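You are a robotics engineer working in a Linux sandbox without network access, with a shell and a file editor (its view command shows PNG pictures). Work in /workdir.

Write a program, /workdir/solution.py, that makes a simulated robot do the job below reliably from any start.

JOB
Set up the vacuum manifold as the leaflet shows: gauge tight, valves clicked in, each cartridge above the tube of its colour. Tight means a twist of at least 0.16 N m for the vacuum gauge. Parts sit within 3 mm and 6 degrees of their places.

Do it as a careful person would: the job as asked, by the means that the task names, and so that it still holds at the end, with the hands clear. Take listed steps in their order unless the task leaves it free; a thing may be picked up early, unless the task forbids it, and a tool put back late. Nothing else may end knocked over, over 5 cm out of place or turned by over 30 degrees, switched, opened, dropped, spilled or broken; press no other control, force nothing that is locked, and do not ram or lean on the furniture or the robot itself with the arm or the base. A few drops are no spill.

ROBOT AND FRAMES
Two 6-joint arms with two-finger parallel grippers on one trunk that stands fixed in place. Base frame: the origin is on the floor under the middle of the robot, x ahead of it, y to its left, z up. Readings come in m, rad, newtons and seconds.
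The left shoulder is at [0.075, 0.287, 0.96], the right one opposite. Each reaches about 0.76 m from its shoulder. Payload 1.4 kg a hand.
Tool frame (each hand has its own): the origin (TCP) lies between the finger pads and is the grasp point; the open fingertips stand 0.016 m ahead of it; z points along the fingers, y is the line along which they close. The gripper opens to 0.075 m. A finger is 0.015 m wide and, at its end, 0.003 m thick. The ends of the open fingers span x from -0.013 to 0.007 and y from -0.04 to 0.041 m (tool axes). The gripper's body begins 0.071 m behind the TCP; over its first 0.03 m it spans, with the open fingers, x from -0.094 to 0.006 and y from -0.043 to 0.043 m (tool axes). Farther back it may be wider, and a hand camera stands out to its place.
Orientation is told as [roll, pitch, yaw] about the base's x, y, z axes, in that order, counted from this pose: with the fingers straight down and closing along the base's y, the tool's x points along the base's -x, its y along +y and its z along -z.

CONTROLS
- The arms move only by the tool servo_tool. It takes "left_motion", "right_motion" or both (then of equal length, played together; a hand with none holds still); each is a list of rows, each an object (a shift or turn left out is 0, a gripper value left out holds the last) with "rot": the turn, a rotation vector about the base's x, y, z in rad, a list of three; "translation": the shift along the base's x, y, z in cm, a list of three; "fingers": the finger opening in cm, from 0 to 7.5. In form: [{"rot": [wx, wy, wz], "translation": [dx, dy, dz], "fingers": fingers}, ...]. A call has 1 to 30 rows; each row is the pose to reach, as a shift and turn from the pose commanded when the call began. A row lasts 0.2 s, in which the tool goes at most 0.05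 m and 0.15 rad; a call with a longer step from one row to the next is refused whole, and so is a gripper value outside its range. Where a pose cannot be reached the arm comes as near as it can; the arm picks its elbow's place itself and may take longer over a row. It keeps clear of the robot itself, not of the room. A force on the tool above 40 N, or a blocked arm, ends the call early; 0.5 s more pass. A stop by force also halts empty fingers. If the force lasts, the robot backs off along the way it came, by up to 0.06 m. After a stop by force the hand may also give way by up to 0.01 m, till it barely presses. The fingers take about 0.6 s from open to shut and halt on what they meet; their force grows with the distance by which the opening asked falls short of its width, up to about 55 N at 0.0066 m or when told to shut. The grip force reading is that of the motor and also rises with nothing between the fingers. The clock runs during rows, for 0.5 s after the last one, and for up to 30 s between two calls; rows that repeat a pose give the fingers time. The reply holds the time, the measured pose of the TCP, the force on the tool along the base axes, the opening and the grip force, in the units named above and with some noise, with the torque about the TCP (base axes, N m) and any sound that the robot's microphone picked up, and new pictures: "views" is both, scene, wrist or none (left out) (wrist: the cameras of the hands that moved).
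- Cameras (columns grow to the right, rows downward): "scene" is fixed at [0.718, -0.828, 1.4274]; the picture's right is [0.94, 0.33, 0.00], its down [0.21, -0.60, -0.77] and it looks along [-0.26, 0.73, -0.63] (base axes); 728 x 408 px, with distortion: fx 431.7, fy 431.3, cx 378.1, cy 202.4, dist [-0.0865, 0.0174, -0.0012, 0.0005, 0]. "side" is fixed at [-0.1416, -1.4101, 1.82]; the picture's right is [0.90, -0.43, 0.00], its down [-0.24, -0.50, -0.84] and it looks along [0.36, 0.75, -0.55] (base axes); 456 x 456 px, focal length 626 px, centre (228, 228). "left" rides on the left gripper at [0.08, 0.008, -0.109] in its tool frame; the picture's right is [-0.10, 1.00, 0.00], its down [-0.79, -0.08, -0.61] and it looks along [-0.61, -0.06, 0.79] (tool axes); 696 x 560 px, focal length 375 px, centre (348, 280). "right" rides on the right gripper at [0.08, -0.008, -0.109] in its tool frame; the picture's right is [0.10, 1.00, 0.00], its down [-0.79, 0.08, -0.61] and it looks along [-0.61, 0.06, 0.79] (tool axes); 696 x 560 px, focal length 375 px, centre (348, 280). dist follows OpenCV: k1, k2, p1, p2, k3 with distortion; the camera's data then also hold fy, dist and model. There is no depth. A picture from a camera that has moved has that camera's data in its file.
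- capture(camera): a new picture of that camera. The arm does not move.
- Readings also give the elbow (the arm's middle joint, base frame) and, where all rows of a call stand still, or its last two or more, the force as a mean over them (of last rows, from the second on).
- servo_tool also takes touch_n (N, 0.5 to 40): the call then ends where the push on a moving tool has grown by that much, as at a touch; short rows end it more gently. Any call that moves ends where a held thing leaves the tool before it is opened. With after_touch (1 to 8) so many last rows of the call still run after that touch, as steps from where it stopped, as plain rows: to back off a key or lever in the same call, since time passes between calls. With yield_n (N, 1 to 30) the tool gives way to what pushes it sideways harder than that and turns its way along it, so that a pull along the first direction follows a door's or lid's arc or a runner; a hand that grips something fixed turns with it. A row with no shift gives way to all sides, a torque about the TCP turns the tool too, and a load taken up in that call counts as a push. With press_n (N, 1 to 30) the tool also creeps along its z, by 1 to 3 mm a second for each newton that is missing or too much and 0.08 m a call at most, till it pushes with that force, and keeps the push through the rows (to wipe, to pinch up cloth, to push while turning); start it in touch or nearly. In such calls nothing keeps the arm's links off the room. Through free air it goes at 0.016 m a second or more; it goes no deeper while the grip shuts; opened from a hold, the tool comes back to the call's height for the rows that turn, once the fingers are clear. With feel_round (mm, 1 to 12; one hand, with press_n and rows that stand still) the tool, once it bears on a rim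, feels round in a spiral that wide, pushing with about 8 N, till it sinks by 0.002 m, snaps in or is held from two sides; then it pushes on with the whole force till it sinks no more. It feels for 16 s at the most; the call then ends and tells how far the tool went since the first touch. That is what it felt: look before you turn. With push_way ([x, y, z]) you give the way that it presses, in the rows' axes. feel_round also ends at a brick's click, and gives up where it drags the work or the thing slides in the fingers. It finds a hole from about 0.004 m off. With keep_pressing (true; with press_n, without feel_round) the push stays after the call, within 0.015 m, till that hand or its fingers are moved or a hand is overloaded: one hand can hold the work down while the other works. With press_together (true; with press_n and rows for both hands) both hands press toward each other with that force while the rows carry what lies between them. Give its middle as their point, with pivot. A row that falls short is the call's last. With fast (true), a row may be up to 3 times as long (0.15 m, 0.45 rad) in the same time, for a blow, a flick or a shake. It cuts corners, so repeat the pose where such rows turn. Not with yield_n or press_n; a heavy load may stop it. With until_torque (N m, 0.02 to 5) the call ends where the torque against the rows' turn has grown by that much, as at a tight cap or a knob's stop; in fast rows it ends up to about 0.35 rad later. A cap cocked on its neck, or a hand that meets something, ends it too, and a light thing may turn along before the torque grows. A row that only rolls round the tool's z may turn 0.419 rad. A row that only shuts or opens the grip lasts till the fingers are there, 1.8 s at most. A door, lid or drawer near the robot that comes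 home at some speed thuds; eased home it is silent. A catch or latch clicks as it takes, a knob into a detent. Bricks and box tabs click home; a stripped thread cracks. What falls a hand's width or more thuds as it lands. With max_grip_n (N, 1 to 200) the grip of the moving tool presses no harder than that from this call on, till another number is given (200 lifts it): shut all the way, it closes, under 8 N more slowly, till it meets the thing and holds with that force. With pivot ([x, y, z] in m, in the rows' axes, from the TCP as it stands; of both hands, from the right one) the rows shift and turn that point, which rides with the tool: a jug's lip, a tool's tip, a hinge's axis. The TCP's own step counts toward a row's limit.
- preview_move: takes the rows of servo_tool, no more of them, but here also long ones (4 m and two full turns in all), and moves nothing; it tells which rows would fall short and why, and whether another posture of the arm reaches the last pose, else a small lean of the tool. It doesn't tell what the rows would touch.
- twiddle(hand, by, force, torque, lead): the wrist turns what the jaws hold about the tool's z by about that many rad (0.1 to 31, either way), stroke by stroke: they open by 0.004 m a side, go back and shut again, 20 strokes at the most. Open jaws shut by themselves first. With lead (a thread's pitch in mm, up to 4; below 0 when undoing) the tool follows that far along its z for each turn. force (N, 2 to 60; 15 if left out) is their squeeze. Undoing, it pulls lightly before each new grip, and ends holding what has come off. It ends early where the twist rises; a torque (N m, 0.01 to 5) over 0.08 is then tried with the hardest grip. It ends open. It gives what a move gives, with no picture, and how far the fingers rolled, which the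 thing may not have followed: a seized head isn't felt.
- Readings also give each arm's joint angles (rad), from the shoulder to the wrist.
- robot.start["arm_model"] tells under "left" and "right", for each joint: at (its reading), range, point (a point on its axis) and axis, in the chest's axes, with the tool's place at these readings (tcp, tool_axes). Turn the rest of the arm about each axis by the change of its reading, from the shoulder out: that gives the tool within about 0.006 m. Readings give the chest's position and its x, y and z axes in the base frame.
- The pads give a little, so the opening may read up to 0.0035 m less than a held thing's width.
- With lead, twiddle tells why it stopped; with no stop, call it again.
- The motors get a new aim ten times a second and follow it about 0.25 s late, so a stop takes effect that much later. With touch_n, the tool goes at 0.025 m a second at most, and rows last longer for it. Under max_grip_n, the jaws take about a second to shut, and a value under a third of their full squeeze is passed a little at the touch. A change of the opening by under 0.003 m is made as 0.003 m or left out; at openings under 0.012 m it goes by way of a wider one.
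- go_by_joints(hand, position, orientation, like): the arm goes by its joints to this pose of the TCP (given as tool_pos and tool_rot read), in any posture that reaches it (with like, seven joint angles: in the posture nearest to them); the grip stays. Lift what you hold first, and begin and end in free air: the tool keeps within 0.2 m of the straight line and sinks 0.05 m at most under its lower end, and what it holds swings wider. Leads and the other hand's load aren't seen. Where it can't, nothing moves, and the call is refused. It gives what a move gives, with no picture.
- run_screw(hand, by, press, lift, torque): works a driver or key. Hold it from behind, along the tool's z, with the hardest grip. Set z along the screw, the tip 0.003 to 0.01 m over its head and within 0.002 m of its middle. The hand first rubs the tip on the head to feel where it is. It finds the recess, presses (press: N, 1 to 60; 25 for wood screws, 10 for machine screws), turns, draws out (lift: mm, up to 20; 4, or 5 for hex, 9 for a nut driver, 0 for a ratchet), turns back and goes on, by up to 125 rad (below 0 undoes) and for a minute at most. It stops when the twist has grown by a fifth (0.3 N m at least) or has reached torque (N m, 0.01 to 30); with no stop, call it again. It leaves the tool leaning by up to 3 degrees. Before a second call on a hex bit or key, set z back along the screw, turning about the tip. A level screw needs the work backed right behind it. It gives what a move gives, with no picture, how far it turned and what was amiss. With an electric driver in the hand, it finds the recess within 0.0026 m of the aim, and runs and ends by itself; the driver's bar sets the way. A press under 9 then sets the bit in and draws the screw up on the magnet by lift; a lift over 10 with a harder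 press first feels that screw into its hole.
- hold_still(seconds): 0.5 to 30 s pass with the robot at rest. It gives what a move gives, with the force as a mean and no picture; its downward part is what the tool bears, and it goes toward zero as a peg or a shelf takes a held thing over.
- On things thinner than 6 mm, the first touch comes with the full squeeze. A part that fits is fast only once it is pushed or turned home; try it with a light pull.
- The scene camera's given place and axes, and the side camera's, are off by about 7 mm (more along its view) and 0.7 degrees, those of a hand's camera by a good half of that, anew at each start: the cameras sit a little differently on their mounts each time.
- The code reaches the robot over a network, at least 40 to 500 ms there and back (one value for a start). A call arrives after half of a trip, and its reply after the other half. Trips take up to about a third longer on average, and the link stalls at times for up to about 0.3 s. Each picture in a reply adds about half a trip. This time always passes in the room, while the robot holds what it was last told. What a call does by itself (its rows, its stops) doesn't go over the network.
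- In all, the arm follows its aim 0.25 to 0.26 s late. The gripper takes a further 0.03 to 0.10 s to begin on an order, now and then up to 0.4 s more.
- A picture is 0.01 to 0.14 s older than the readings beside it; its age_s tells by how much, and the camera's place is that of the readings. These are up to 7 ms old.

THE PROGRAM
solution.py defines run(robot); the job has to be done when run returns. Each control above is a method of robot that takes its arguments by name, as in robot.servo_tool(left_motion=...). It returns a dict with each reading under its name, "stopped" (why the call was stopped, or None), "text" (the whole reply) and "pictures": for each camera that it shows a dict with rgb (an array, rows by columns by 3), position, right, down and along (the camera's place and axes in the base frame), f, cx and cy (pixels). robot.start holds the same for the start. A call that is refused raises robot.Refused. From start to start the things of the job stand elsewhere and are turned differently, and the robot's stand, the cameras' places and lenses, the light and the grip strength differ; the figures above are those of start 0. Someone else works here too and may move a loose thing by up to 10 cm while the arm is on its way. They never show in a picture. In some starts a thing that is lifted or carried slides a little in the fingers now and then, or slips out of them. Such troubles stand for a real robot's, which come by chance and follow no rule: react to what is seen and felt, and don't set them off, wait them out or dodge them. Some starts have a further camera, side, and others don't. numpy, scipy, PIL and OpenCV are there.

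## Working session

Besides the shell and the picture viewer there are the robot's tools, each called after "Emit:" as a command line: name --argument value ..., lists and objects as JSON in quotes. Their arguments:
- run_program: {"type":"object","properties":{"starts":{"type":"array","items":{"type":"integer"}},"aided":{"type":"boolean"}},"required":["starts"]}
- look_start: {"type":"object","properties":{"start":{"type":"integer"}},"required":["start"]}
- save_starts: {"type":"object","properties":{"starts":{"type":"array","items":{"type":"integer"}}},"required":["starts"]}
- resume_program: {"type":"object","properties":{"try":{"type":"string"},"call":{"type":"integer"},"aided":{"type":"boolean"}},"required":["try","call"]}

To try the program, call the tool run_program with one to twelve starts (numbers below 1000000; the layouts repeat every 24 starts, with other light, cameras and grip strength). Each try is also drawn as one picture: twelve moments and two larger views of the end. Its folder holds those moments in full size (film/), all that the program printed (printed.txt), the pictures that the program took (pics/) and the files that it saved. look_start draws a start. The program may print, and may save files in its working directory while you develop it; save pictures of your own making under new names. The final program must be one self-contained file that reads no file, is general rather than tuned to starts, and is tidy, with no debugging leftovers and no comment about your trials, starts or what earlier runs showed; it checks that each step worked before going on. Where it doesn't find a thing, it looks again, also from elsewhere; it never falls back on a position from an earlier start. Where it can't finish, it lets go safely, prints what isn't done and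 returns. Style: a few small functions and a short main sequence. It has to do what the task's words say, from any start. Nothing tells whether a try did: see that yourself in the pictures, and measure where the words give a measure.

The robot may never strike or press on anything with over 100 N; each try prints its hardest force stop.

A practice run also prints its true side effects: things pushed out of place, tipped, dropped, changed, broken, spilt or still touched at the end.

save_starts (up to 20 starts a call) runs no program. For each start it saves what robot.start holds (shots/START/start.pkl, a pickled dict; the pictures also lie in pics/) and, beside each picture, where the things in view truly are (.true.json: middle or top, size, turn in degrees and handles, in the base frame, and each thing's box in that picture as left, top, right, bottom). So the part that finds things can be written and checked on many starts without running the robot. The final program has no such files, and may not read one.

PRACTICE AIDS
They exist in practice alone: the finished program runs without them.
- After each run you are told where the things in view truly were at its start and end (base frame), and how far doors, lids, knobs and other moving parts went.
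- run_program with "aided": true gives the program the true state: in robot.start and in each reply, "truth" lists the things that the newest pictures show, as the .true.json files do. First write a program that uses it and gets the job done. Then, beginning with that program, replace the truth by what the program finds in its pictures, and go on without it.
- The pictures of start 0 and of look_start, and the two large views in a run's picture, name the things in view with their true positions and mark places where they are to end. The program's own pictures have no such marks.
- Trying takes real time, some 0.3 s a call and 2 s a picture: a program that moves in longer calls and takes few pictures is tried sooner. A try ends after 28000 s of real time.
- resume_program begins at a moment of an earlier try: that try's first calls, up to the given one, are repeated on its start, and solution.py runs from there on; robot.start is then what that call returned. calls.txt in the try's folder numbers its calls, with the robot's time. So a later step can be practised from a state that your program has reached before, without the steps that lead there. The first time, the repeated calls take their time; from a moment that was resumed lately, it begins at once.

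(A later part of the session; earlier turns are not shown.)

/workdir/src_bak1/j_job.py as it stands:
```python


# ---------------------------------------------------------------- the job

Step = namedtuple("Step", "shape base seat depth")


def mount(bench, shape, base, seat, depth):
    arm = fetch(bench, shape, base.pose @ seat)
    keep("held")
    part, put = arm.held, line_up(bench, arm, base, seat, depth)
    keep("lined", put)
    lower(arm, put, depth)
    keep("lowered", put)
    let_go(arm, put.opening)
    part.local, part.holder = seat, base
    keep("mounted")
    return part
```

Emit:
run_program --starts '[48,62,60,66,71,69,65,53,51,59,54,52]'

```text
start 48: the program ran to its end; ended at 2743 s after 909 calls; force stops 0; side effects: none; picture: runs/043_start48/film.png
truly, at the start (base frame, m): collection rack middle [0.39, -0.043, 0.786], turned -83.0 degrees; manifold cover middle [0.453, 0.272, 0.765], turned 175.0 degrees; collection tube middle [0.496, -0.339, 0.783], turned -90.0 degrees; sorbent cartridge middle [0.452, -0.46, 0.748], turned -20.0 degrees; collection tube middle [0.497, -0.219, 0.783], turned -90.0 degrees; sorbent cartridge middle [0.615, -0.321, 0.748], turned 68.0 degrees; collection tube middle [0.495, -0.379, 0.783], turned -90.0 degrees; sorbent cartridge middle [0.339, -0.234, 0.748], turned 109.0 degrees; collection tube middle [0.496, -0.259, 0.783], turned -90.0 degrees; sorbent cartridge middle [0.589, -0.218, 0.748], turned 165.0 degrees; collection tube middle [0.496, -0.299, 0.783], turned -90.0 degrees; sorbent cartridge middle [0.373, -0.335, 0.748], turned -28.0 degrees; vacuum gauge middle [0.675, 0.284, 0.755], turned 133.0 degrees; flow valve middle [0.609, -0.42, 0.747], turned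 141.0 degrees; flow valve middle [0.37, -0.288, 0.747], turned -24.0 degrees; flow valve middle [0.515, -0.185, 0.747], turned -1.0 degrees
truly, at the end (base frame, m): collection rack middle [0.493, 0.002, 0.797], turned -91.0 degrees; manifold cover middle [0.494, 0.001, 0.848], turned -91.0 degrees; collection tube middle [0.493, 0.062, 0.794], turned -31.0 degrees; sorbent cartridge middle [0.494, 0.061, 0.922], turned 107.0 degrees; collection tube middle [0.493, 0.032, 0.794], turned -59.0 degrees; sorbent cartridge middle [0.494, 0.031, 0.922], turned 158.0 degrees; collection tube middle [0.493, 0.002, 0.794], turned -45.0 degrees; sorbent cartridge middle [0.494, 0.001, 0.922], turned 110.0 degrees; collection tube middle [0.492, -0.028, 0.794], turned -58.0 degrees; sorbent cartridge middle [0.493, -0.029, 0.922], turned 159.0 degrees; collection tube middle [0.492, -0.058, 0.794], turned -92.0 degrees; sorbent cartridge middle [0.493, -0.059, 0.922], turned 101.0 degrees; vacuum gauge middle [0.493, -0.109, 0.879], turned 43.0 degrees; flow valve middle [0.494, 0.031, 0.881], turned -119.0 degrees; flow valve middle [0.494, 0.061, 0.881], turned -67.0 degrees; flow valve middle [0.493, -0.059, 0.881], turned 171.0 degrees
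assemble: the valve isn't where it was
assemble: the valve isn't where it was
assemble: something holds the right arm back
assemble: something holds the right arm back
assemble: the tank lies otherwise than it seemed

start 62: the program ran to its end; ended at 2479 s after 853 calls; force stops 0; side effects: none; picture: runs/043_start62/film.png
truly, at the start (base frame, m): collection rack middle [0.359, -0.059, 0.786], turned -89.0 degrees; manifold cover middle [0.461, 0.172, 0.765], turned 8.0 degrees; collection tube middle [0.504, -0.405, 0.783], turned -91.0 degrees; sorbent cartridge middle [0.437, -0.516, 0.748], turned -180.0 degrees; collection tube middle [0.506, -0.285, 0.783], turned -91.0 degrees; sorbent cartridge middle [0.597, -0.459, 0.748], turned 12.0 degrees; collection tube middle [0.503, -0.445, 0.783], turned -91.0 degrees; sorbent cartridge middle [0.62, -0.108, 0.748], turned 54.0 degrees; collection tube middle [0.505, -0.325, 0.783], turned -91.0 degrees; sorbent cartridge middle [0.452, -0.404, 0.786], turned 146.0 degrees; collection tube middle [0.504, -0.365, 0.783], turned -91.0 degrees; sorbent cartridge middle [0.564, -0.498, 0.748], turned 78.0 degrees; vacuum gauge middle [0.407, 0.318, 0.755], turned 99.0 degrees; flow valve middle [0.393, -0.38, 0.747], turned -66.0 degrees; flow valve middle [0.363, -0.488, 0.747], turned -52.0 degrees; flow valve middle [0.467, -0.235, 0.747], turned 83.0 degrees
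truly, at the end (base frame, m): collection rack middle [0.497, -0.049, 0.797], turned -89.0 degrees; manifold cover middle [0.498, -0.048, 0.848], turned -89.0 degrees; collection tube middle [0.495, 0.011, 0.794], turned -40.0 degrees; sorbent cartridge middle [0.496, 0.012, 0.922], turned 34.0 degrees; collection tube middle [0.497, -0.02, 0.794], turned -42.0 degrees; sorbent cartridge middle [0.497, -0.018, 0.922], turned 81.0 degrees; collection tube middle [0.498, -0.049, 0.794], turned -29.0 degrees; sorbent cartridge middle [0.497, -0.048, 0.922], turned 45.0 degrees; collection tube middle [0.498, -0.079, 0.794], turned -31.0 degrees; sorbent cartridge middle [0.498, -0.078, 0.922], turned -136.0 degrees; collection tube middle [0.499, -0.109, 0.794], turned -29.0 degrees; sorbent cartridge middle [0.499, -0.107, 0.922], turned 120.0 degrees; vacuum gauge middle [0.5, -0.158, 0.879], turned 86.0 degrees; flow valve middle [0.496, 0.012, 0.881], turned -77.0 degrees; flow valve middle [0.497, -0.018, 0.881], turned 153.0 degrees; flow valve middle [0.498, -0.078, 0.881], turned -11.0 degrees
assemble: the yellow cartridge lies otherwise than it seemed
assemble: the right arm was stopped: stopped in row 4 (right hand): the held thing left the tool; the commanded pose is now the measured one

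start 60: the program ran to its end; ended at 2415 s after 891 calls; force stops 0; side effects: none; picture: runs/043_start60/film.png
truly, at the start (base frame, m): collection rack middle [0.365, -0.015, 0.786], turned -88.0 degrees; manifold cover middle [0.58, 0.331, 0.765], turned 166.0 degrees; collection tube middle [0.495, -0.34, 0.783], turned -90.0 degrees; sorbent cartridge middle [0.579, -0.231, 0.748], turned 175.0 degrees; collection tube middle [0.495, -0.22, 0.783], turned -90.0 degrees; sorbent cartridge middle [0.369, -0.369, 0.748], turned -127.0 degrees; collection tube middle [0.495, -0.38, 0.783], turned -90.0 degrees; sorbent cartridge middle [0.649, -0.268, 0.748], turned 72.0 degrees; collection tube middle [0.495, -0.26, 0.783], turned -90.0 degrees; sorbent cartridge middle [0.378, -0.209, 0.748], turned -5.0 degrees; collection tube middle [0.495, -0.3, 0.783], turned -90.0 degrees; sorbent cartridge middle [0.605, -0.037, 0.748], turned -19.0 degrees; vacuum gauge middle [0.473, 0.196, 0.755], turned -73.0 degrees; flow valve middle [0.627, -0.395, 0.747], turned 52.0 degrees; flow valve middle [0.509, -0.427, 0.747], turned 119.0 degrees; flow valve middle [0.474, -0.18, 0.747], turned 148.0 degrees
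truly, at the end (base frame, m): collection rack middle [0.492, 0.004, 0.797], turned -90.0 degrees; manifold cover middle [0.492, 0.004, 0.848], turned -90.0 degrees; collection tube middle [0.491, 0.064, 0.794], turned -57.0 degrees; sorbent cartridge middle [0.492, 0.064, 0.922], turned 122.0 degrees; collection tube middle [0.491, 0.034, 0.794], turned -45.0 degrees; sorbent cartridge middle [0.492, 0.034, 0.922], turned 77.0 degrees; collection tube middle [0.492, 0.005, 0.794], turned -61.0 degrees; sorbent cartridge middle [0.492, 0.004, 0.922], turned 59.0 degrees; collection tube middle [0.491, -0.025, 0.794], turned -75.0 degrees; sorbent cartridge middle [0.492, -0.026, 0.922], turned 114.0 degrees; collection tube middle [0.491, -0.056, 0.794], turned -46.0 degrees; sorbent cartridge middle [0.492, -0.056, 0.922], turned -160.0 degrees; vacuum gauge middle [0.492, -0.106, 0.879], turned -147.0 degrees; flow valve middle [0.492, 0.064, 0.881], turned -76.0 degrees; flow valve middle [0.492, 0.004, 0.881], turned 130.0 degrees; flow valve middle [0.492, -0.056, 0.881], turned 26.0 degrees
assemble: the valve had to be swept nearer
assemble: the red cartridge had to be swept nearer

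start 66: the program ran to its end; ended at 2316 s after 821 calls; force stops 0; side effects: none; picture: runs/043_start66/film.png
truly, at the start (base frame, m): collection rack middle [0.333, 0.11, 0.786], turned 84.0 degrees; manifold cover middle [0.477, 0.41, 0.765], turned 57.0 degrees; collection tube middle [0.445, -0.29, 0.783], turned -90.0 degrees; sorbent cartridge middle [0.59, -0.097, 0.748], turned 88.0 degrees; collection tube middle [0.445, -0.17, 0.783], turned -90.0 degrees; sorbent cartridge middle [0.303, -0.36, 0.748], turned 145.0 degrees; collection tube middle [0.445, -0.33, 0.783], turned -90.0 degrees; sorbent cartridge middle [0.339, -0.21, 0.748], turned -169.0 degrees; collection tube middle [0.445, -0.21, 0.783], turned -90.0 degrees; sorbent cartridge middle [0.535, -0.325, 0.748], turned 178.0 degrees; collection tube middle [0.445, -0.25, 0.783], turned -90.0 degrees; sorbent cartridge middle [0.56, -0.399, 0.748], turned -117.0 degrees; vacuum gauge middle [0.588, 0.165, 0.755], turned 146.0 degrees; flow valve middle [0.383, -0.118, 0.747], turned -99.0 degrees; flow valve middle [0.353, -0.155, 0.747], turned -11.0 degrees; flow valve middle [0.56, -0.138, 0.747], turned -129.0 degrees
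truly, at the end (base frame, m): collection rack middle [0.449, 0.049, 0.797], turned 88.0 degrees; manifold cover middle [0.448, 0.047, 0.848], turned -92.0 degrees; collection tube middle [0.451, 0.109, 0.794], turned 21.0 degrees; sorbent cartridge middle [0.59, -0.097, 0.748], turned 88.0 degrees; collection tube middle [0.45, 0.079, 0.794], turned -60.0 degrees; sorbent cartridge middle [0.303, -0.36, 0.748], turned 145.0 degrees; collection tube middle [0.449, 0.049, 0.794], turned -62.0 degrees; sorbent cartridge middle [0.339, -0.21, 0.748], turned -169.0 degrees; collection tube middle [0.447, 0.019, 0.794], turned -61.0 degrees; sorbent cartridge middle [0.535, -0.325, 0.748], turned 178.0 degrees; collection tube middle [0.447, -0.011, 0.794], turned -46.0 degrees; sorbent cartridge middle [0.56, -0.399, 0.748], turned -117.0 degrees; vacuum gauge middle [0.54, 0.214, 0.758], turned -136.0 degrees; flow valve middle [0.437, -0.427, 0.747], turned 75.0 degrees; flow valve middle [0.353, -0.155, 0.747], turned -11.0 degrees; flow valve middle [0.56, -0.138, 0.747], turned -129.0 degrees
assemble: the gauge isn't where it was
assemble: no gauge is to be seen
assemble: no gauge is to be seen
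assemble: no gauge is to be seen
assemble: no gauge is to be seen
assemble: no gauge is to be seen
assemble: no gauge is to be seen
assemble: no gauge is to be seen
assemble: no gauge is to be seen
assemble: no gauge is to be seen
assemble: no gauge is to be seen
assemble: no gauge is to be seen
assemble: given up

start 71: the program ran to its end; ended at 2082 s after 801 calls; force stops 0; side effects: none; picture: runs/043_start71/film.png
truly, at the start (base frame, m): collection rack middle [0.389, 0.068, 0.786], turned -90.0 degrees; manifold cover middle [0.531, 0.414, 0.765], turned -98.0 degrees; collection tube middle [0.495, -0.29, 0.783], turned -90.0 degrees; sorbent cartridge middle [0.549, -0.395, 0.748], turned -166.0 degrees; collection tube middle [0.495, -0.17, 0.783], turned -90.0 degrees; sorbent cartridge middle [0.629, -0.366, 0.748], turned 74.0 degrees; collection tube middle [0.495, -0.33, 0.783], turned -90.0 degrees; sorbent cartridge middle [0.349, -0.336, 0.748], turned 163.0 degrees; collection tube middle [0.495, -0.21, 0.783], turned -90.0 degrees; sorbent cartridge middle [0.612, 0.111, 0.748], turned 41.0 degrees; collection tube middle [0.495, -0.25, 0.783], turned -90.0 degrees; sorbent cartridge middle [0.618, -0.05, 0.748], turned -22.0 degrees; vacuum gauge middle [0.375, 0.378, 0.755], turned 149.0 degrees; flow valve middle [0.311, 0.086, 0.747], turned 172.0 degrees; flow valve middle [0.36, -0.163, 0.747], turned -48.0 degrees; flow valve middle [0.386, -0.084, 0.747], turned -99.0 degrees
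truly, at the end (base frame, m): collection rack middle [0.497, 0.05, 0.797], turned -90.0 degrees; manifold cover middle [0.498, 0.049, 0.848], turned -90.0 degrees; collection tube middle [0.498, 0.111, 0.794], turned 16.0 degrees; sorbent cartridge middle [0.498, 0.109, 0.922], turned 54.0 degrees; collection tube middle [0.498, 0.08, 0.794], turned -64.0 degrees; sorbent cartridge middle [0.498, 0.079, 0.922], turned 107.0 degrees; collection tube middle [0.498, 0.051, 0.794], turned 21.0 degrees; sorbent cartridge middle [0.498, 0.049, 0.922], turned 69.0 degrees; collection tube middle [0.497, 0.02, 0.794], turned -1.0 degrees; sorbent cartridge middle [0.498, 0.019, 0.922], turned 127.0 degrees; collection tube middle [0.497, -0.01, 0.794], turned -76.0 degrees; sorbent cartridge middle [0.498, -0.011, 0.922], turned -175.0 degrees; vacuum gauge middle [0.498, -0.061, 0.879], turned 119.0 degrees; flow valve middle [0.498, -0.011, 0.881], turned 174.0 degrees; flow valve middle [0.498, 0.109, 0.881], turned 95.0 degrees; flow valve middle [0.498, 0.049, 0.881], turned -168.0 degrees

start 69: the program ran to its end; ended at 3360 s after 1104 calls; force stops 0; side effects: none; picture: runs/043_start69/film.png
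truly, at the start (base frame, m): collection rack middle [0.425, 0.019, 0.786], turned -84.0 degrees; manifold cover middle [0.631, 0.394, 0.765], turned -151.0 degrees; collection tube middle [0.545, -0.29, 0.783], turned -90.0 degrees; sorbent cartridge middle [0.441, -0.208, 0.748], turned -2.0 degrees; collection tube middle [0.545, -0.17, 0.783], turned -90.0 degrees; sorbent cartridge middle [0.654, -0.197, 0.748], turned 49.0 degrees; collection tube middle [0.545, -0.33, 0.783], turned -90.0 degrees; sorbent cartridge middle [0.649, -0.03, 0.748], turned 66.0 degrees; collection tube middle [0.545, -0.21, 0.783], turned -90.0 degrees; sorbent cartridge middle [0.46, -0.372, 0.748], turned -98.0 degrees; collection tube middle [0.545, -0.25, 0.783], turned -90.0 degrees; sorbent cartridge middle [0.426, -0.29, 0.748], turned 177.0 degrees; vacuum gauge middle [0.523, 0.225, 0.755], turned -70.0 degrees; flow valve middle [0.502, -0.399, 0.747], turned 5.0 degrees; flow valve middle [0.368, -0.165, 0.747], turned 149.0 degrees; flow valve middle [0.406, -0.248, 0.747], turned -123.0 degrees
truly, at the end (base frame, m): collection rack middle [0.537, 0.045, 0.797], turned -89.0 degrees; manifold cover middle [0.538, 0.046, 0.848], turned -88.0 degrees; collection tube middle [0.535, 0.105, 0.794], turned -55.0 degrees; sorbent cartridge middle [0.537, 0.106, 0.922], turned 112.0 degrees; collection tube middle [0.536, 0.075, 0.794], turned -52.0 degrees; sorbent cartridge middle [0.537, 0.076, 0.922], turned 115.0 degrees; collection tube middle [0.536, 0.045, 0.794], turned -70.0 degrees; sorbent cartridge middle [0.538, 0.047, 0.922], turned 111.0 degrees; collection tube middle [0.537, 0.015, 0.794], turned -90.0 degrees; sorbent cartridge middle [0.539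, 0.017, 0.922], turned -163.0 degrees; collection tube middle [0.538, -0.015, 0.794], turned -71.0 degrees; sorbent cartridge middle [0.54, -0.013, 0.922], turned 61.0 degrees; vacuum gauge middle [0.542, -0.064, 0.879], turned -114.0 degrees; flow valve middle [0.538, 0.076, 0.881], turned 169.0 degrees; flow valve middle [0.537, 0.106, 0.881], turned -135.0 degrees; flow valve middle [0.538, 0.046, 0.881], turned -137.0 degrees
assemble: the purple tube doesn't go in
assemble: the valve had to be swept nearer
assemble: the green cartridge lies otherwise than it seemed
assemble: the green cartridge lies otherwise than it seemed

start 65: the program ran to its end; ended at 2395 s after 939 calls; force stops 0; side effects: none; picture: runs/043_start65/film.png
truly, at the start (base frame, m): collection rack middle [0.378, 0.009, 0.786], turned -78.0 degrees; manifold cover middle [0.429, 0.299, 0.765], turned -116.0 degrees; collection tube middle [0.495, -0.34, 0.783], turned -90.0 degrees; sorbent cartridge middle [0.452, -0.134, 0.748], turned -171.0 degrees; collection tube middle [0.495, -0.22, 0.783], turned -90.0 degrees; sorbent cartridge middle [0.47, -0.453, 0.748], turned 87.0 degrees; collection tube middle [0.495, -0.38, 0.783], turned -90.0 degrees; sorbent cartridge middle [0.383, -0.231, 0.748], turned 173.0 degrees; collection tube middle [0.495, -0.26, 0.783], turned -90.0 degrees; sorbent cartridge middle [0.424, -0.477, 0.748], turned 29.0 degrees; collection tube middle [0.495, -0.3, 0.783], turned -90.0 degrees; sorbent cartridge middle [0.362, -0.19, 0.748], turned -76.0 degrees; vacuum gauge middle [0.604, 0.07, 0.755], turned 39.0 degrees; flow valve middle [0.634, -0.173, 0.747], turned -150.0 degrees; flow valve middle [0.582, -0.3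, 0.747], turned -107.0 degrees; flow valve middle [0.645, -0.363, 0.747], turned 27.0 degrees
truly, at the end (base frame, m): collection rack middle [0.489, 0.002, 0.797], turned -88.0 degrees; manifold cover middle [0.489, 0.003, 0.848], turned -88.0 degrees; collection tube middle [0.487, 0.062, 0.794], turned -51.0 degrees; sorbent cartridge middle [0.487, 0.063, 0.922], turned -124.0 degrees; collection tube middle [0.489, 0.032, 0.794], turned -57.0 degrees; sorbent cartridge middle [0.488, 0.033, 0.922], turned 109.0 degrees; collection tube middle [0.489, 0.002, 0.794], turned -58.0 degrees; sorbent cartridge middle [0.489, 0.003, 0.922], turned 92.0 degrees; collection tube middle [0.49, -0.028, 0.794], turned -72.0 degrees; sorbent cartridge middle [0.49, -0.027, 0.922], turned 162.0 degrees; collection tube middle [0.491, -0.058, 0.794], turned -44.0 degrees; sorbent cartridge middle [0.491, -0.057, 0.922], turned -135.0 degrees; vacuum gauge middle [0.493, -0.107, 0.879], turned -3.0 degrees; flow valve middle [0.49, -0.027, 0.881], turned -153.0 degrees; flow valve middle [0.492, -0.057, 0.881], turned 140.0 degrees; flow valve middle [0.487, 0.063, 0.881], turned -54.0 degrees
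assemble: the valve lies otherwise than it seemed
assemble: the valve isn't where it was
assemble: the valve lies otherwise than it seemed
assemble: the cover isn't where it was

start 53: the program ran to its end; ended at 2566 s after 871 calls; force stops 0; side effects: none; picture: runs/043_start53/film.png
truly, at the start (base frame, m): collection rack middle [0.424, 0.077, 0.786], turned -84.0 degrees; manifold cover middle [0.588, 0.303, 0.765], turned -75.0 degrees; collection tube middle [0.545, -0.34, 0.783], turned -90.0 degrees; sorbent cartridge middle [0.362, -0.043, 0.748], turned -20.0 degrees; collection tube middle [0.545, -0.22, 0.783], turned -90.0 degrees; sorbent cartridge middle [0.454, -0.217, 0.748], turned -16.0 degrees; collection tube middle [0.545, -0.38, 0.783], turned -90.0 degrees; sorbent cartridge middle [0.584, -0.422, 0.748], turned 102.0 degrees; collection tube middle [0.545, -0.26, 0.783], turned -90.0 degrees; sorbent cartridge middle [0.641, 0.086, 0.748], turned -170.0 degrees; collection tube middle [0.545, -0.3, 0.783], turned -90.0 degrees; sorbent cartridge middle [0.545, -0.469, 0.748], turned 112.0 degrees; vacuum gauge middle [0.462, 0.271, 0.755], turned -162.0 degrees; flow valve middle [0.696, -0.118, 0.747], turned 72.0 degrees; flow valve middle [0.641, -0.26, 0.747], turned 144.0 degrees; flow valve middle [0.41, -0.315, 0.747], turned 152.0 degrees
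truly, at the end (base frame, m): collection rack middle [0.54, 0.002, 0.797], turned -92.0 degrees; manifold cover middle [0.541, 0.002, 0.848], turned -92.0 degrees; collection tube middle [0.542, 0.062, 0.794], turned -25.0 degrees; sorbent cartridge middle [0.543, 0.062, 0.922], turned 22.0 degrees; collection tube middle [0.541, 0.032, 0.794], turned -61.0 degrees; sorbent cartridge middle [0.542, 0.032, 0.922], turned 159.0 degrees; collection tube middle [0.54, 0.002, 0.794], turned -47.0 degrees; sorbent cartridge middle [0.54, 0.002, 0.922], turned 47.0 degrees; collection tube middle [0.538, -0.027, 0.794], turned -59.0 degrees; sorbent cartridge middle [0.539, -0.028, 0.922], turned 143.0 degrees; collection tube middle [0.537, -0.058, 0.794], turned -78.0 degrees; sorbent cartridge middle [0.538, -0.058, 0.922], turned -144.0 degrees; vacuum gauge middle [0.537, -0.108, 0.879], turned 166.0 degrees; flow valve middle [0.538, -0.058, 0.881], turned -171.0 degrees; flow valve middle [0.539, -0.028, 0.881], turned -161.0 degrees; flow valve middle [0.543, 0.062, 0.881], turned -138.0 degrees
assemble: the valve isn't where it was

start 51: the program ran to its end; ended at 2146 s after 800 calls; force stops 0; side effects: none; picture: runs/043_start51/film.png
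truly, at the start (base frame, m): collection rack middle [0.396, 0.06, 0.786], turned -85.0 degrees; manifold cover middle [0.504, 0.416, 0.765], turned -170.0 degrees; collection tube middle [0.525, -0.296, 0.783], turned -92.0 degrees; sorbent cartridge middle [0.643, -0.268, 0.748], turned 128.0 degrees; collection tube middle [0.53, -0.176, 0.783], turned -92.0 degrees; sorbent cartridge middle [0.637, -0.161, 0.748], turned -18.0 degrees; collection tube middle [0.524, -0.336, 0.783], turned -92.0 degrees; sorbent cartridge middle [0.618, -0.367, 0.748], turned 159.0 degrees; collection tube middle [0.528, -0.216, 0.783], turned -92.0 degrees; sorbent cartridge middle [0.439, -0.308, 0.748], turned -172.0 degrees; collection tube middle [0.527, -0.256, 0.783], turned -92.0 degrees; sorbent cartridge middle [0.375, -0.16, 0.748], turned 98.0 degrees; vacuum gauge middle [0.611, 0.156, 0.755], turned 85.0 degrees; flow valve middle [0.613, -0.005, 0.747], turned 4.0 degrees; flow valve middle [0.542, -0.429, 0.747], turned -69.0 degrees; flow valve middle [0.307, 0.002, 0.747], turned -164.0 degrees
truly, at the end (base frame, m): collection rack middle [0.492, 0.05, 0.797], turned -91.0 degrees; manifold cover middle [0.493, 0.049, 0.848], turned -91.0 degrees; collection tube middle [0.493, 0.11, 0.794], turned -30.0 degrees; sorbent cartridge middle [0.493, 0.109, 0.922], turned 149.0 degrees; collection tube middle [0.492, 0.08, 0.794], turned -59.0 degrees; sorbent cartridge middle [0.493, 0.079, 0.922], turned 67.0 degrees; collection tube middle [0.492, 0.05, 0.794], turned -35.0 degrees; sorbent cartridge middle [0.493, 0.049, 0.922], turned 118.0 degrees; collection tube middle [0.491, 0.02, 0.794], turned -61.0 degrees; sorbent cartridge middle [0.492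, 0.019, 0.922], turned 172.0 degrees; collection tube middle [0.491, -0.01, 0.794], turned -63.0 degrees; sorbent cartridge middle [0.492, -0.011, 0.922], turned 143.0 degrees; vacuum gauge middle [0.491, -0.061, 0.879], turned 55.0 degrees; flow valve middle [0.492, -0.011, 0.881], turned 153.0 degrees; flow valve middle [0.494, 0.109, 0.881], turned 155.0 degrees; flow valve middle [0.492, 0.019, 0.881], turned -155.0 degrees

start 59: the program ran to its end; ended at 2519 s after 906 calls; force stops 0; side effects: none; picture: runs/043_start59/film.png
truly, at the start (base frame, m): collection rack middle [0.381, -0.063, 0.786], turned 79.0 degrees; manifold cover middle [0.573, 0.255, 0.765], turned -97.0 degrees; collection tube middle [0.495, -0.39, 0.783], turned -90.0 degrees; sorbent cartridge middle [0.397, -0.337, 0.748], turned -21.0 degrees; collection tube middle [0.495, -0.27, 0.783], turned -90.0 degrees; sorbent cartridge middle [0.596, -0.368, 0.757], turned 121.0 degrees; collection tube middle [0.495, -0.43, 0.783], turned -90.0 degrees; sorbent cartridge middle [0.609, -0.047, 0.748], turned 0.0 degrees; collection tube middle [0.495, -0.31, 0.783], turned -90.0 degrees; sorbent cartridge middle [0.435, -0.505, 0.748], turned -12.0 degrees; collection tube middle [0.495, -0.35, 0.783], turned -90.0 degrees; sorbent cartridge middle [0.626, -0.099, 0.748], turned -43.0 degrees; vacuum gauge middle [0.357, 0.129, 0.755], turned 99.0 degrees; flow valve middle [0.359, -0.431, 0.747], turned -19.0 degrees; flow valve middle [0.604, -0.278, 0.747], turned 150.0 degrees; flow valve middle [0.36, -0.371, 0.747], turned -132.0 degrees
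truly, at the end (base frame, m): collection rack middle [0.495, -0.052, 0.797], turned 90.0 degrees; manifold cover middle [0.495, -0.05, 0.848], turned -90.0 degrees; collection tube middle [0.494, 0.008, 0.794], turned -78.0 degrees; sorbent cartridge middle [0.495, 0.01, 0.922], turned 127.0 degrees; collection tube middle [0.494, -0.023, 0.794], turned -82.0 degrees; sorbent cartridge middle [0.495, -0.02, 0.922], turned 78.0 degrees; collection tube middle [0.495, -0.052, 0.794], turned -31.0 degrees; sorbent cartridge middle [0.495, -0.05, 0.922], turned 51.0 degrees; collection tube middle [0.494, -0.082, 0.794], turned -44.0 degrees; sorbent cartridge middle [0.495, -0.08, 0.922], turned 124.0 degrees; collection tube middle [0.494, -0.112, 0.794], turned -62.0 degrees; sorbent cartridge middle [0.495, -0.11, 0.922], turned -173.0 degrees; vacuum gauge middle [0.495, -0.16, 0.879], turned 100.0 degrees; flow valve middle [0.495, -0.02, 0.881], turned 135.0 degrees; flow valve middle [0.495, -0.08, 0.881], turned -172.0 degrees; flow valve middle [0.495, -0.05, 0.881], turned -91.0 degrees
assemble: the valve isn't where it was
assemble: the valve isn't where it was

start 54: the program ran to its end; ended at 2209 s after 838 calls; force stops 0; side effects: none; picture: runs/043_start54/film.png
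truly, at the start (base frame, m): collection rack middle [0.394, 0.174, 0.786], turned -85.0 degrees; manifold cover middle [0.566, 0.463, 0.765], turned -109.0 degrees; collection tube middle [0.516, -0.192, 0.783], turned -92.0 degrees; sorbent cartridge middle [0.638, -0.036, 0.748], turned -173.0 degrees; collection tube middle [0.52, -0.072, 0.783], turned -92.0 degrees; sorbent cartridge middle [0.497, -0.318, 0.748], turned -30.0 degrees; collection tube middle [0.515, -0.232, 0.783], turned -92.0 degrees; sorbent cartridge middle [0.348, -0.064, 0.748], turned -42.0 degrees; collection tube middle [0.519, -0.112, 0.783], turned -92.0 degrees; sorbent cartridge middle [0.304, 0.06, 0.747], turned -45.0 degrees; collection tube middle [0.517, -0.152, 0.783], turned -92.0 degrees; sorbent cartridge middle [0.403, -0.09, 0.748], turned 0.0 degrees; vacuum gauge middle [0.36, 0.415, 0.755], turned 56.0 degrees; flow valve middle [0.66, -0.084, 0.747], turned 174.0 degrees; flow valve middle [0.303, 0.123, 0.747], turned -15.0 degrees; flow valve middle [0.61, -0.084, 0.747], turned -68.0 degrees
truly, at the end (base frame, m): collection rack middle [0.493, 0.15, 0.797], turned -90.0 degrees; manifold cover middle [0.493, 0.149, 0.848], turned -90.0 degrees; collection tube middle [0.492, 0.211, 0.794], turned -25.0 degrees; sorbent cartridge middle [0.493, 0.208, 0.922], turned -36.0 degrees; collection tube middle [0.492, 0.18, 0.794], turned -164.0 degrees; sorbent cartridge middle [0.493, 0.178, 0.922], turned 143.0 degrees; collection tube middle [0.493, 0.151, 0.794], turned -45.0 degrees; sorbent cartridge middle [0.493, 0.148, 0.922], turned 115.0 degrees; collection tube middle [0.492, 0.12, 0.794], turned -15.0 degrees; sorbent cartridge middle [0.493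, 0.119, 0.922], turned 81.0 degrees; collection tube middle [0.492, 0.091, 0.794], turned 13.0 degrees; sorbent cartridge middle [0.493, 0.089, 0.922], turned 73.0 degrees; vacuum gauge middle [0.493, 0.039, 0.879], turned -4.0 degrees; flow valve middle [0.493, 0.179, 0.881], turned -103.0 degrees; flow valve middle [0.493, 0.149, 0.881], turned -123.0 degrees; flow valve middle [0.493, 0.089, 0.881], turned -175.0 degrees
assemble: the red cartridge isn't where it was

start 52: the program ran to its end; ended at 2224 s after 816 calls; force stops 0; side effects: none; picture: runs/043_start52/film.png
truly, at the start (base frame, m): collection rack middle [0.355, 0.193, 0.786], turned 98.0 degrees; manifold cover middle [0.497, 0.42, 0.765], turned 171.0 degrees; collection tube middle [0.495, -0.24, 0.783], turned -90.0 degrees; sorbent cartridge middle [0.586, 0.143, 0.748], turned 149.0 degrees; collection tube middle [0.495, -0.12, 0.783], turned -90.0 degrees; sorbent cartridge middle [0.35, -0.109, 0.748], turned -88.0 degrees; collection tube middle [0.495, -0.28, 0.783], turned -90.0 degrees; sorbent cartridge middle [0.342, -0.226, 0.748], turned -52.0 degrees; collection tube middle [0.495, -0.16, 0.783], turned -90.0 degrees; sorbent cartridge middle [0.614, -0.213, 0.748], turned -101.0 degrees; collection tube middle [0.495, -0.2, 0.783], turned -90.0 degrees; sorbent cartridge middle [0.386, -0.178, 0.748], turned -176.0 degrees; vacuum gauge middle [0.563, 0.279, 0.755], turned 29.0 degrees; flow valve middle [0.506, -0.335, 0.747], turned -32.0 degrees; flow valve middle [0.344, -0.147, 0.747], turned 24.0 degrees; flow valve middle [0.558, -0.34, 0.747], turned 69.0 degrees
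truly, at the end (base frame, m): collection rack middle [0.492, 0.099, 0.797], turned 92.0 degrees; manifold cover middle [0.494, 0.1, 0.848], turned -89.0 degrees; collection tube middle [0.49, 0.159, 0.794], turned -27.0 degrees; sorbent cartridge middle [0.492, 0.159, 0.922], turned 0.0 degrees; collection tube middle [0.491, 0.129, 0.794], turned -73.0 degrees; sorbent cartridge middle [0.493, 0.129, 0.922], turned 128.0 degrees; collection tube middle [0.492, 0.099, 0.794], turned -13.0 degrees; sorbent cartridge middle [0.493, 0.1, 0.922], turned 93.0 degrees; collection tube middle [0.493, 0.069, 0.794], turned -45.0 degrees; sorbent cartridge middle [0.494, 0.07, 0.922], turned 101.0 degrees; collection tube middle [0.493, 0.039, 0.794], turned -60.0 degrees; sorbent cartridge middle [0.495, 0.04, 0.922], turned 147.0 degrees; vacuum gauge middle [0.496, -0.01, 0.879], turned -14.0 degrees; flow valve middle [0.493, 0.13, 0.881], turned 176.0 degrees; flow valve middle [0.494, 0.07, 0.881], turned -170.0 degrees; flow valve middle [0.492, 0.16, 0.881], turned -150.0 degrees
assemble: the cover isn't where it was
```

```bash
cd /workdir; ls; ls runs/043_start66; ls runs/043_start66/film; grep -nE "TROUBLE|END" runs/043_start66/log.txt | head -40
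```

```text
dev
pics
runs
shots
solution.py
src
src_bak1
src_bak_0900
src_bak_1130
src_bak_1400
start0
v
calls.txt
ck0050.pkl
ck0105.pkl
ck0129.pkl
ck0153.pkl
ck0175.pkl
ck0200.pkl
ck0223.pkl
ck0248.pkl
ck0300.pkl
ck0344.pkl
ck0392.pkl
ck0442.pkl
ck0494.pkl
ck0543.pkl
ck0589.pkl
ck0641.pkl
ck0689.pkl
ck0743.pkl
ck0791.pkl
film
film.png
fit0052.pkl
fit0057.pkl
fit0063.pkl
fit0075.pkl
fit0077.pkl
fit0085.pkl
fit0087.pkl
fit0094.pkl
fit0105.pkl
fit0107.pkl
fit0113.pkl
fit0118.pkl
fit0129.pkl
fit0131.pkl
fit0138.pkl
fit0142.pkl
fit0153.pkl
fit0155.pkl
fit0160.pkl
fit0164.pkl
fit0175.pkl
fit0177.pkl
fit0184.pkl
fit0189.pkl
fit0200.pkl
fit0202.pkl
fit0207.pkl
fit0212.pkl
fit0223.pkl
fit0225.pkl
fit0230.pkl
fit0236.pkl
fit0248.pkl
fit0250.pkl
fit0794.pkl
fit0805.pkl
fit0808.pkl
fit0819.pkl
log.txt
o0052.jpg
o0057.jpg
o0063.jpg
o0075.jpg
o0077.jpg
o0085.jpg
o0094.jpg
o0105.jpg
o0107.jpg
o0113.jpg
o0118.jpg
o0129.jpg
o0131.jpg
o0138.jpg
o0142.jpg
o0153.jpg
o0155.jpg
o0160.jpg
o0164.jpg
o0175.jpg
o0177.jpg
o0184.jpg
o0189.jpg
o0200.jpg
o0202.jpg
o0207.jpg
o0212.jpg
o0223.jpg
o0225.jpg
o0230.jpg
o0236.jpg
o0248.jpg
o0250.jpg
o0794.jpg
o0805.jpg
o0808.jpg
o0819.jpg
pics
printed.txt
solution.py
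stock0050.jpg
stock0300.jpg
stock0344.jpg
stock0392.jpg
stock0442.jpg
stock0494.jpg
stock0543.jpg
stock0589.jpg
stock0641.jpg
stock0689.jpg
stock0743.jpg
stock0791.jpg
sv0050.pkl
sv0300.pkl
sv0344.pkl
sv0392.pkl
sv0442.pkl
sv0494.pkl
sv0543.pkl
sv0589.pkl
sv0641.pkl
sv0689.pkl
sv0743.pkl
sv0791.pkl
00_0s.png
01_57s.png
02_95s.png
03_197s.png
04_339s.png
05_525s.png
06_723s.png
07_1014s.png
08_1286s.png
09_1606s.png
10_1881s.png
11_2316s.png
143:[250 676s 1419s 135s] TROUBLE Astray the gauge isn't where it was @ spot<approach<grasp<take<fetch<mount<assemble<persist
148:[300 794s 1581s 159s] TROUBLE Astray no gauge is to be seen @ loose<fetch<mount<assemble<persist
152:[344 927s 1746s 177s] TROUBLE Astray no gauge is to be seen @ loose<fetch<mount<assemble<persist
159:[392 1059s 1922s 208s] TROUBLE Astray no gauge is to be seen @ loose<fetch<mount<assemble<persist
162:[442 1205s 2098s 222s] TROUBLE Astray no gauge is to be seen @ loose<fetch<mount<assemble<persist
168:[494 1341s 2273s 253s] TROUBLE Astray no gauge is to be seen @ loose<fetch<mount<assemble<persist
173:[543 1483s 2452s 291s] TROUBLE Astray no gauge is to be seen @ loose<fetch<mount<assemble<persist
179:[589 1631s 2644s 329s] TROUBLE Astray no gauge is to be seen @ loose<fetch<mount<assemble<persist
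182:[641 1786s 2809s 347s] TROUBLE Astray no gauge is to be seen @ loose<fetch<mount<assemble<persist
185:[689 1918s 2953s 363s] TROUBLE Astray no gauge is to be seen @ loose<fetch<mount<assemble<persist
191:[743 2056s 3148s 407s] TROUBLE Astray no gauge is to be seen @ loose<fetch<mount<assemble<persist
198:[791 2205s 3330s 436s] TROUBLE Astray no gauge is to be seen @ loose<fetch<mount<assemble<persist
212:[821 2315s 3463s 448s] END (gauge red cartridge yellow cartridge green cartridge blue cartridge purple cartridge valve valve valve valve valve)
```

```bash
cd /workdir; wc -l src/*.py; cat src/j_job.py
```

```text
   145 src/a_geometry.py
   114 src/b_shapes.py
    88 src/c_parts.py
   346 src/d_vision.py
    58 src/d_vision2.py
    76 src/d_vision3.py
   191 src/e_arms.py
    77 src/f_room.py
   138 src/g_grasp.py
   167 src/h_bench.py
   419 src/i_handling.py
   187 src/j_job.py
  2006 total


# ---------------------------------------------------------------- making parts fast

TIGHT, CLEAR_OF_GAUGE = 0.2, 46 * MM


def leave(bench, arm, part, put):
    part.fast = True


def push_home(bench, arm, part, put):
    arm.press((inv(put.tool) @ put.part)[:3, 3], 8)
    part.fast = True


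def click(bench, arm, part, put):
    """Presses a valve till it snaps in, if this grip is strong enough for that."""
    tip = (inv(put.tool) @ put.part)[:3, 3]
    try:
        for force in (25, 32) if arm.strength(arm.pose, tip) > 24 else ():
            if "snap" not in arm.heard:
                arm.grip(0)
                arm.press(tip, force)
                log("pressed", "snap" in arm.heard, (arm.pose - put.tool)[:3, 3] / MM, arm.gap / MM)
    finally:
        part.fast = "snap" in arm.heard


def arc(room, put, way):
    """The tool's poses as it turns one way about the part's axis, as far as it freely can."""
    poses = []
    for angle in np.arange(0.1, 1.15, 0.1):
        pose = put.part @ turn(z=way * angle) @ inv(put.part) @ put.tool
        posture = room.arm.solve(pose)
        if posture is None or room.arm.leeway(posture).min() < 0.15 or room.gaps(posture, CLEAR_OF_GAUGE).min() < MM:
            break
        poses.append(pose)
    return poses


def screw(bench, arm, part, put):
    """Turns the gauge on, stroke by stroke, till it stands a twist well over what is asked for."""
    def twists(force):
        arm.grip(CLEAR_OF_GAUGE)
        arm.glide(*stroke[::-1], calm=False)
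        if force:
            arm.grip(0, force)
        for half in np.array_split(stroke, 2):
            arm.glide(*half, calm=False)
            yield arm.reply[arm.side + "_wrist_torque"][2]

    bench.swing(bench.other(arm), PARK)
    room = bench.room(arm)
    onward = [put.tool] + arc(room, put, -1)
    stroke = arc(room, put, 1)[::-1] + onward
    log("stroke", len(stroke), len(onward))
    if len(stroke) < 6:
        return
    arm.glide(*onward, calm=False)
    friction = np.array(list(twists(0)))
    for turned in np.arange(0, 6, 0.1 * (len(stroke) - 1) / (2 * np.pi)):
        twist = list(twists(max(28, 7 * turned))) - friction
        log("twist", turned, friction, twist, arm.gap / MM, (arm.pose - stroke[-1])[:3, 3] / MM)
        part.fast = arm.gap > 30 * MM and twist.min() > TIGHT
        if part.fast or arm.gap < 30 * MM:
            break
    arm.grip(CLEAR_OF_GAUGE)
    arm.glide(*onward[::-1], calm=False)


def regrip(bench, part):
    """Grips a part in its seat anew; a valve so that the arm can press hard."""
    def weakness(plan):
        return 30 - min(30, plan.room.arm.strength(plan.pick.tool, inv(plan.hold.grip)[:3, 3])) if part.shape is VALVE else 0

    if not (plans := picks(bench, [part], 25)):
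        raise Astray(f"no hand gets at the {part.shape.name}")
    return grasp(bench, min(plans, key=lambda plan: plan.cost + weakness(plan)), FULL_GRIP)


def check_seat(bench, arm, part):
    """Sees whether a part that was let go sits at its place."""
    seat, part.doubt = shift(*np.multiply(part.place, MM)), SEATED
    views, part.local = [bench.look(arm), bench.look(bench.other(arm))], seat
    bench.refit(arm, views, [mark for mark in landmarks(bench, part.holder) if mark is not part] + [part])
    miss = inv(seat) @ part.local
    log("seated", part.shape.name, part.fast, part.match, part.seen, miss[:3, 3] / MM, np.degrees(rotvec(miss)), views=views, things=[part, part.holder])
    if part.match < 0.2 or part.shape not in (GAUGE, VALVE) and (norm(miss[:3, 3]) > 4 * MM or miss[2, 2] < np.cos(0.12)):
        part.lose()
        raise Astray(f"the {part.shape.name} doesn't sit at its place")
    part.local = seat


# ---------------------------------------------------------------- the job

def mount(bench, shape, base, place, depth, fasten=leave):
    """Sees to it that a part of this shape sits fast at a place (mm) of the base; gives the part."""
    part, seat = next((thing for thing in bench.kit if thing.holder is base and thing.place == place), None), shift(*np.multiply(place, MM))
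    for _ in range(3):
        if part and part.fast:
            return part
        keep("mount", shape.name)
        if part:
            arm, put = regrip(bench, part)
        else:
            arm = fetch(bench, shape, base.pose @ seat)
            part, put = arm.held, insert(bench, arm, base, seat, depth * MM)
            part.local, part.holder, part.place, arm.held = seat, base, place, None
        fasten(bench, arm, part, put)
        let_go(arm, max(put.opening, arm.opening))
        check_seat(bench, arm, part)
    raise Trouble(f"the {shape.name} isn't fast")


def assemble(bench):
    """The steps of the leaflet; those that are done are passed over."""
    tank = bench.loose(TANK)[0]
    rack = mount(bench, RACK, tank, (0, 0, 11), 98)
    draw_near(bench, tank)
    for tube, x in zip(TUBES, PLACES):
        mount(bench, tube, rack, (x, 0, 4), 48)
    cover = mount(bench, COVER, tank, (0, 0, 83), 26)
    mount(bench, GAUGE, cover, (110, 0, 42), 8.5, screw)
    valves = [mount(bench, VALVE, cover, (x, 0, 42), 9, click) for x in PLACES]
    for cartridge, valve in zip(CARTRIDGES, valves):
        mount(bench, cartridge, valve, (0, 0, 21), 10, push_home)
    keep("assembled")
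    inspect(bench, tank)
    push_back(bench)


def look_round(bench):
    take_stock(bench)
    if any(thing.lost for thing in bench.kit):
        take_stock(bench)


def empty_hands(bench):
    for arm in bench.arms:
        if arm.held:
            set_down(bench, arm, spare_places(bench, arm.held))


def park(bench):
    for arm in bench.arms:
        bench.travel(arm, PARK)


def recover(bench, trouble):
    """Frees the hands from what they are at, and deals with the trouble's cause."""
    for arm in bench.arms:
        with suppress(NoWay):
            if arm.held:
                lift(bench, arm)
            elif not arm.opening:
                let_go(arm, arm.gap + 14 * MM)
    if isinstance(trouble, Astray):
        take_stock(bench)
    if isinstance(trouble, NoWay):
        empty_hands(bench)


def persist(bench, task, patience=12):
    """Does a task, and takes it up again after each trouble for as long as the job gets on."""
    failures, trouble = Counter(), None
    while patience not in failures.values():
        try:
            if trouble:
                recover(bench, trouble)
            return task(bench)
        except Trouble as new:
            trouble, done, bench.surveying = new, sum(thing.fast for thing in bench.kit), False
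            failures[done] += 1
            log("TROUBLE", type(trouble).__name__, trouble, trouble=trouble)
            print(f"{task.__name__}: {trouble}")
    print(f"{task.__name__}: given up")
    with suppress(Trouble):
        recover(bench, None)


def run(robot):
    bench = Bench(robot)
    for task in look_round, assemble, empty_hands, push_back, park:
        persist(bench, task)
    if left := [thing.shape.name for thing in bench.kit if not thing.fast and thing.shape not in (TANK, STAND, LEAFLET)]:
        print("Not done:", ", ".join(left))
```

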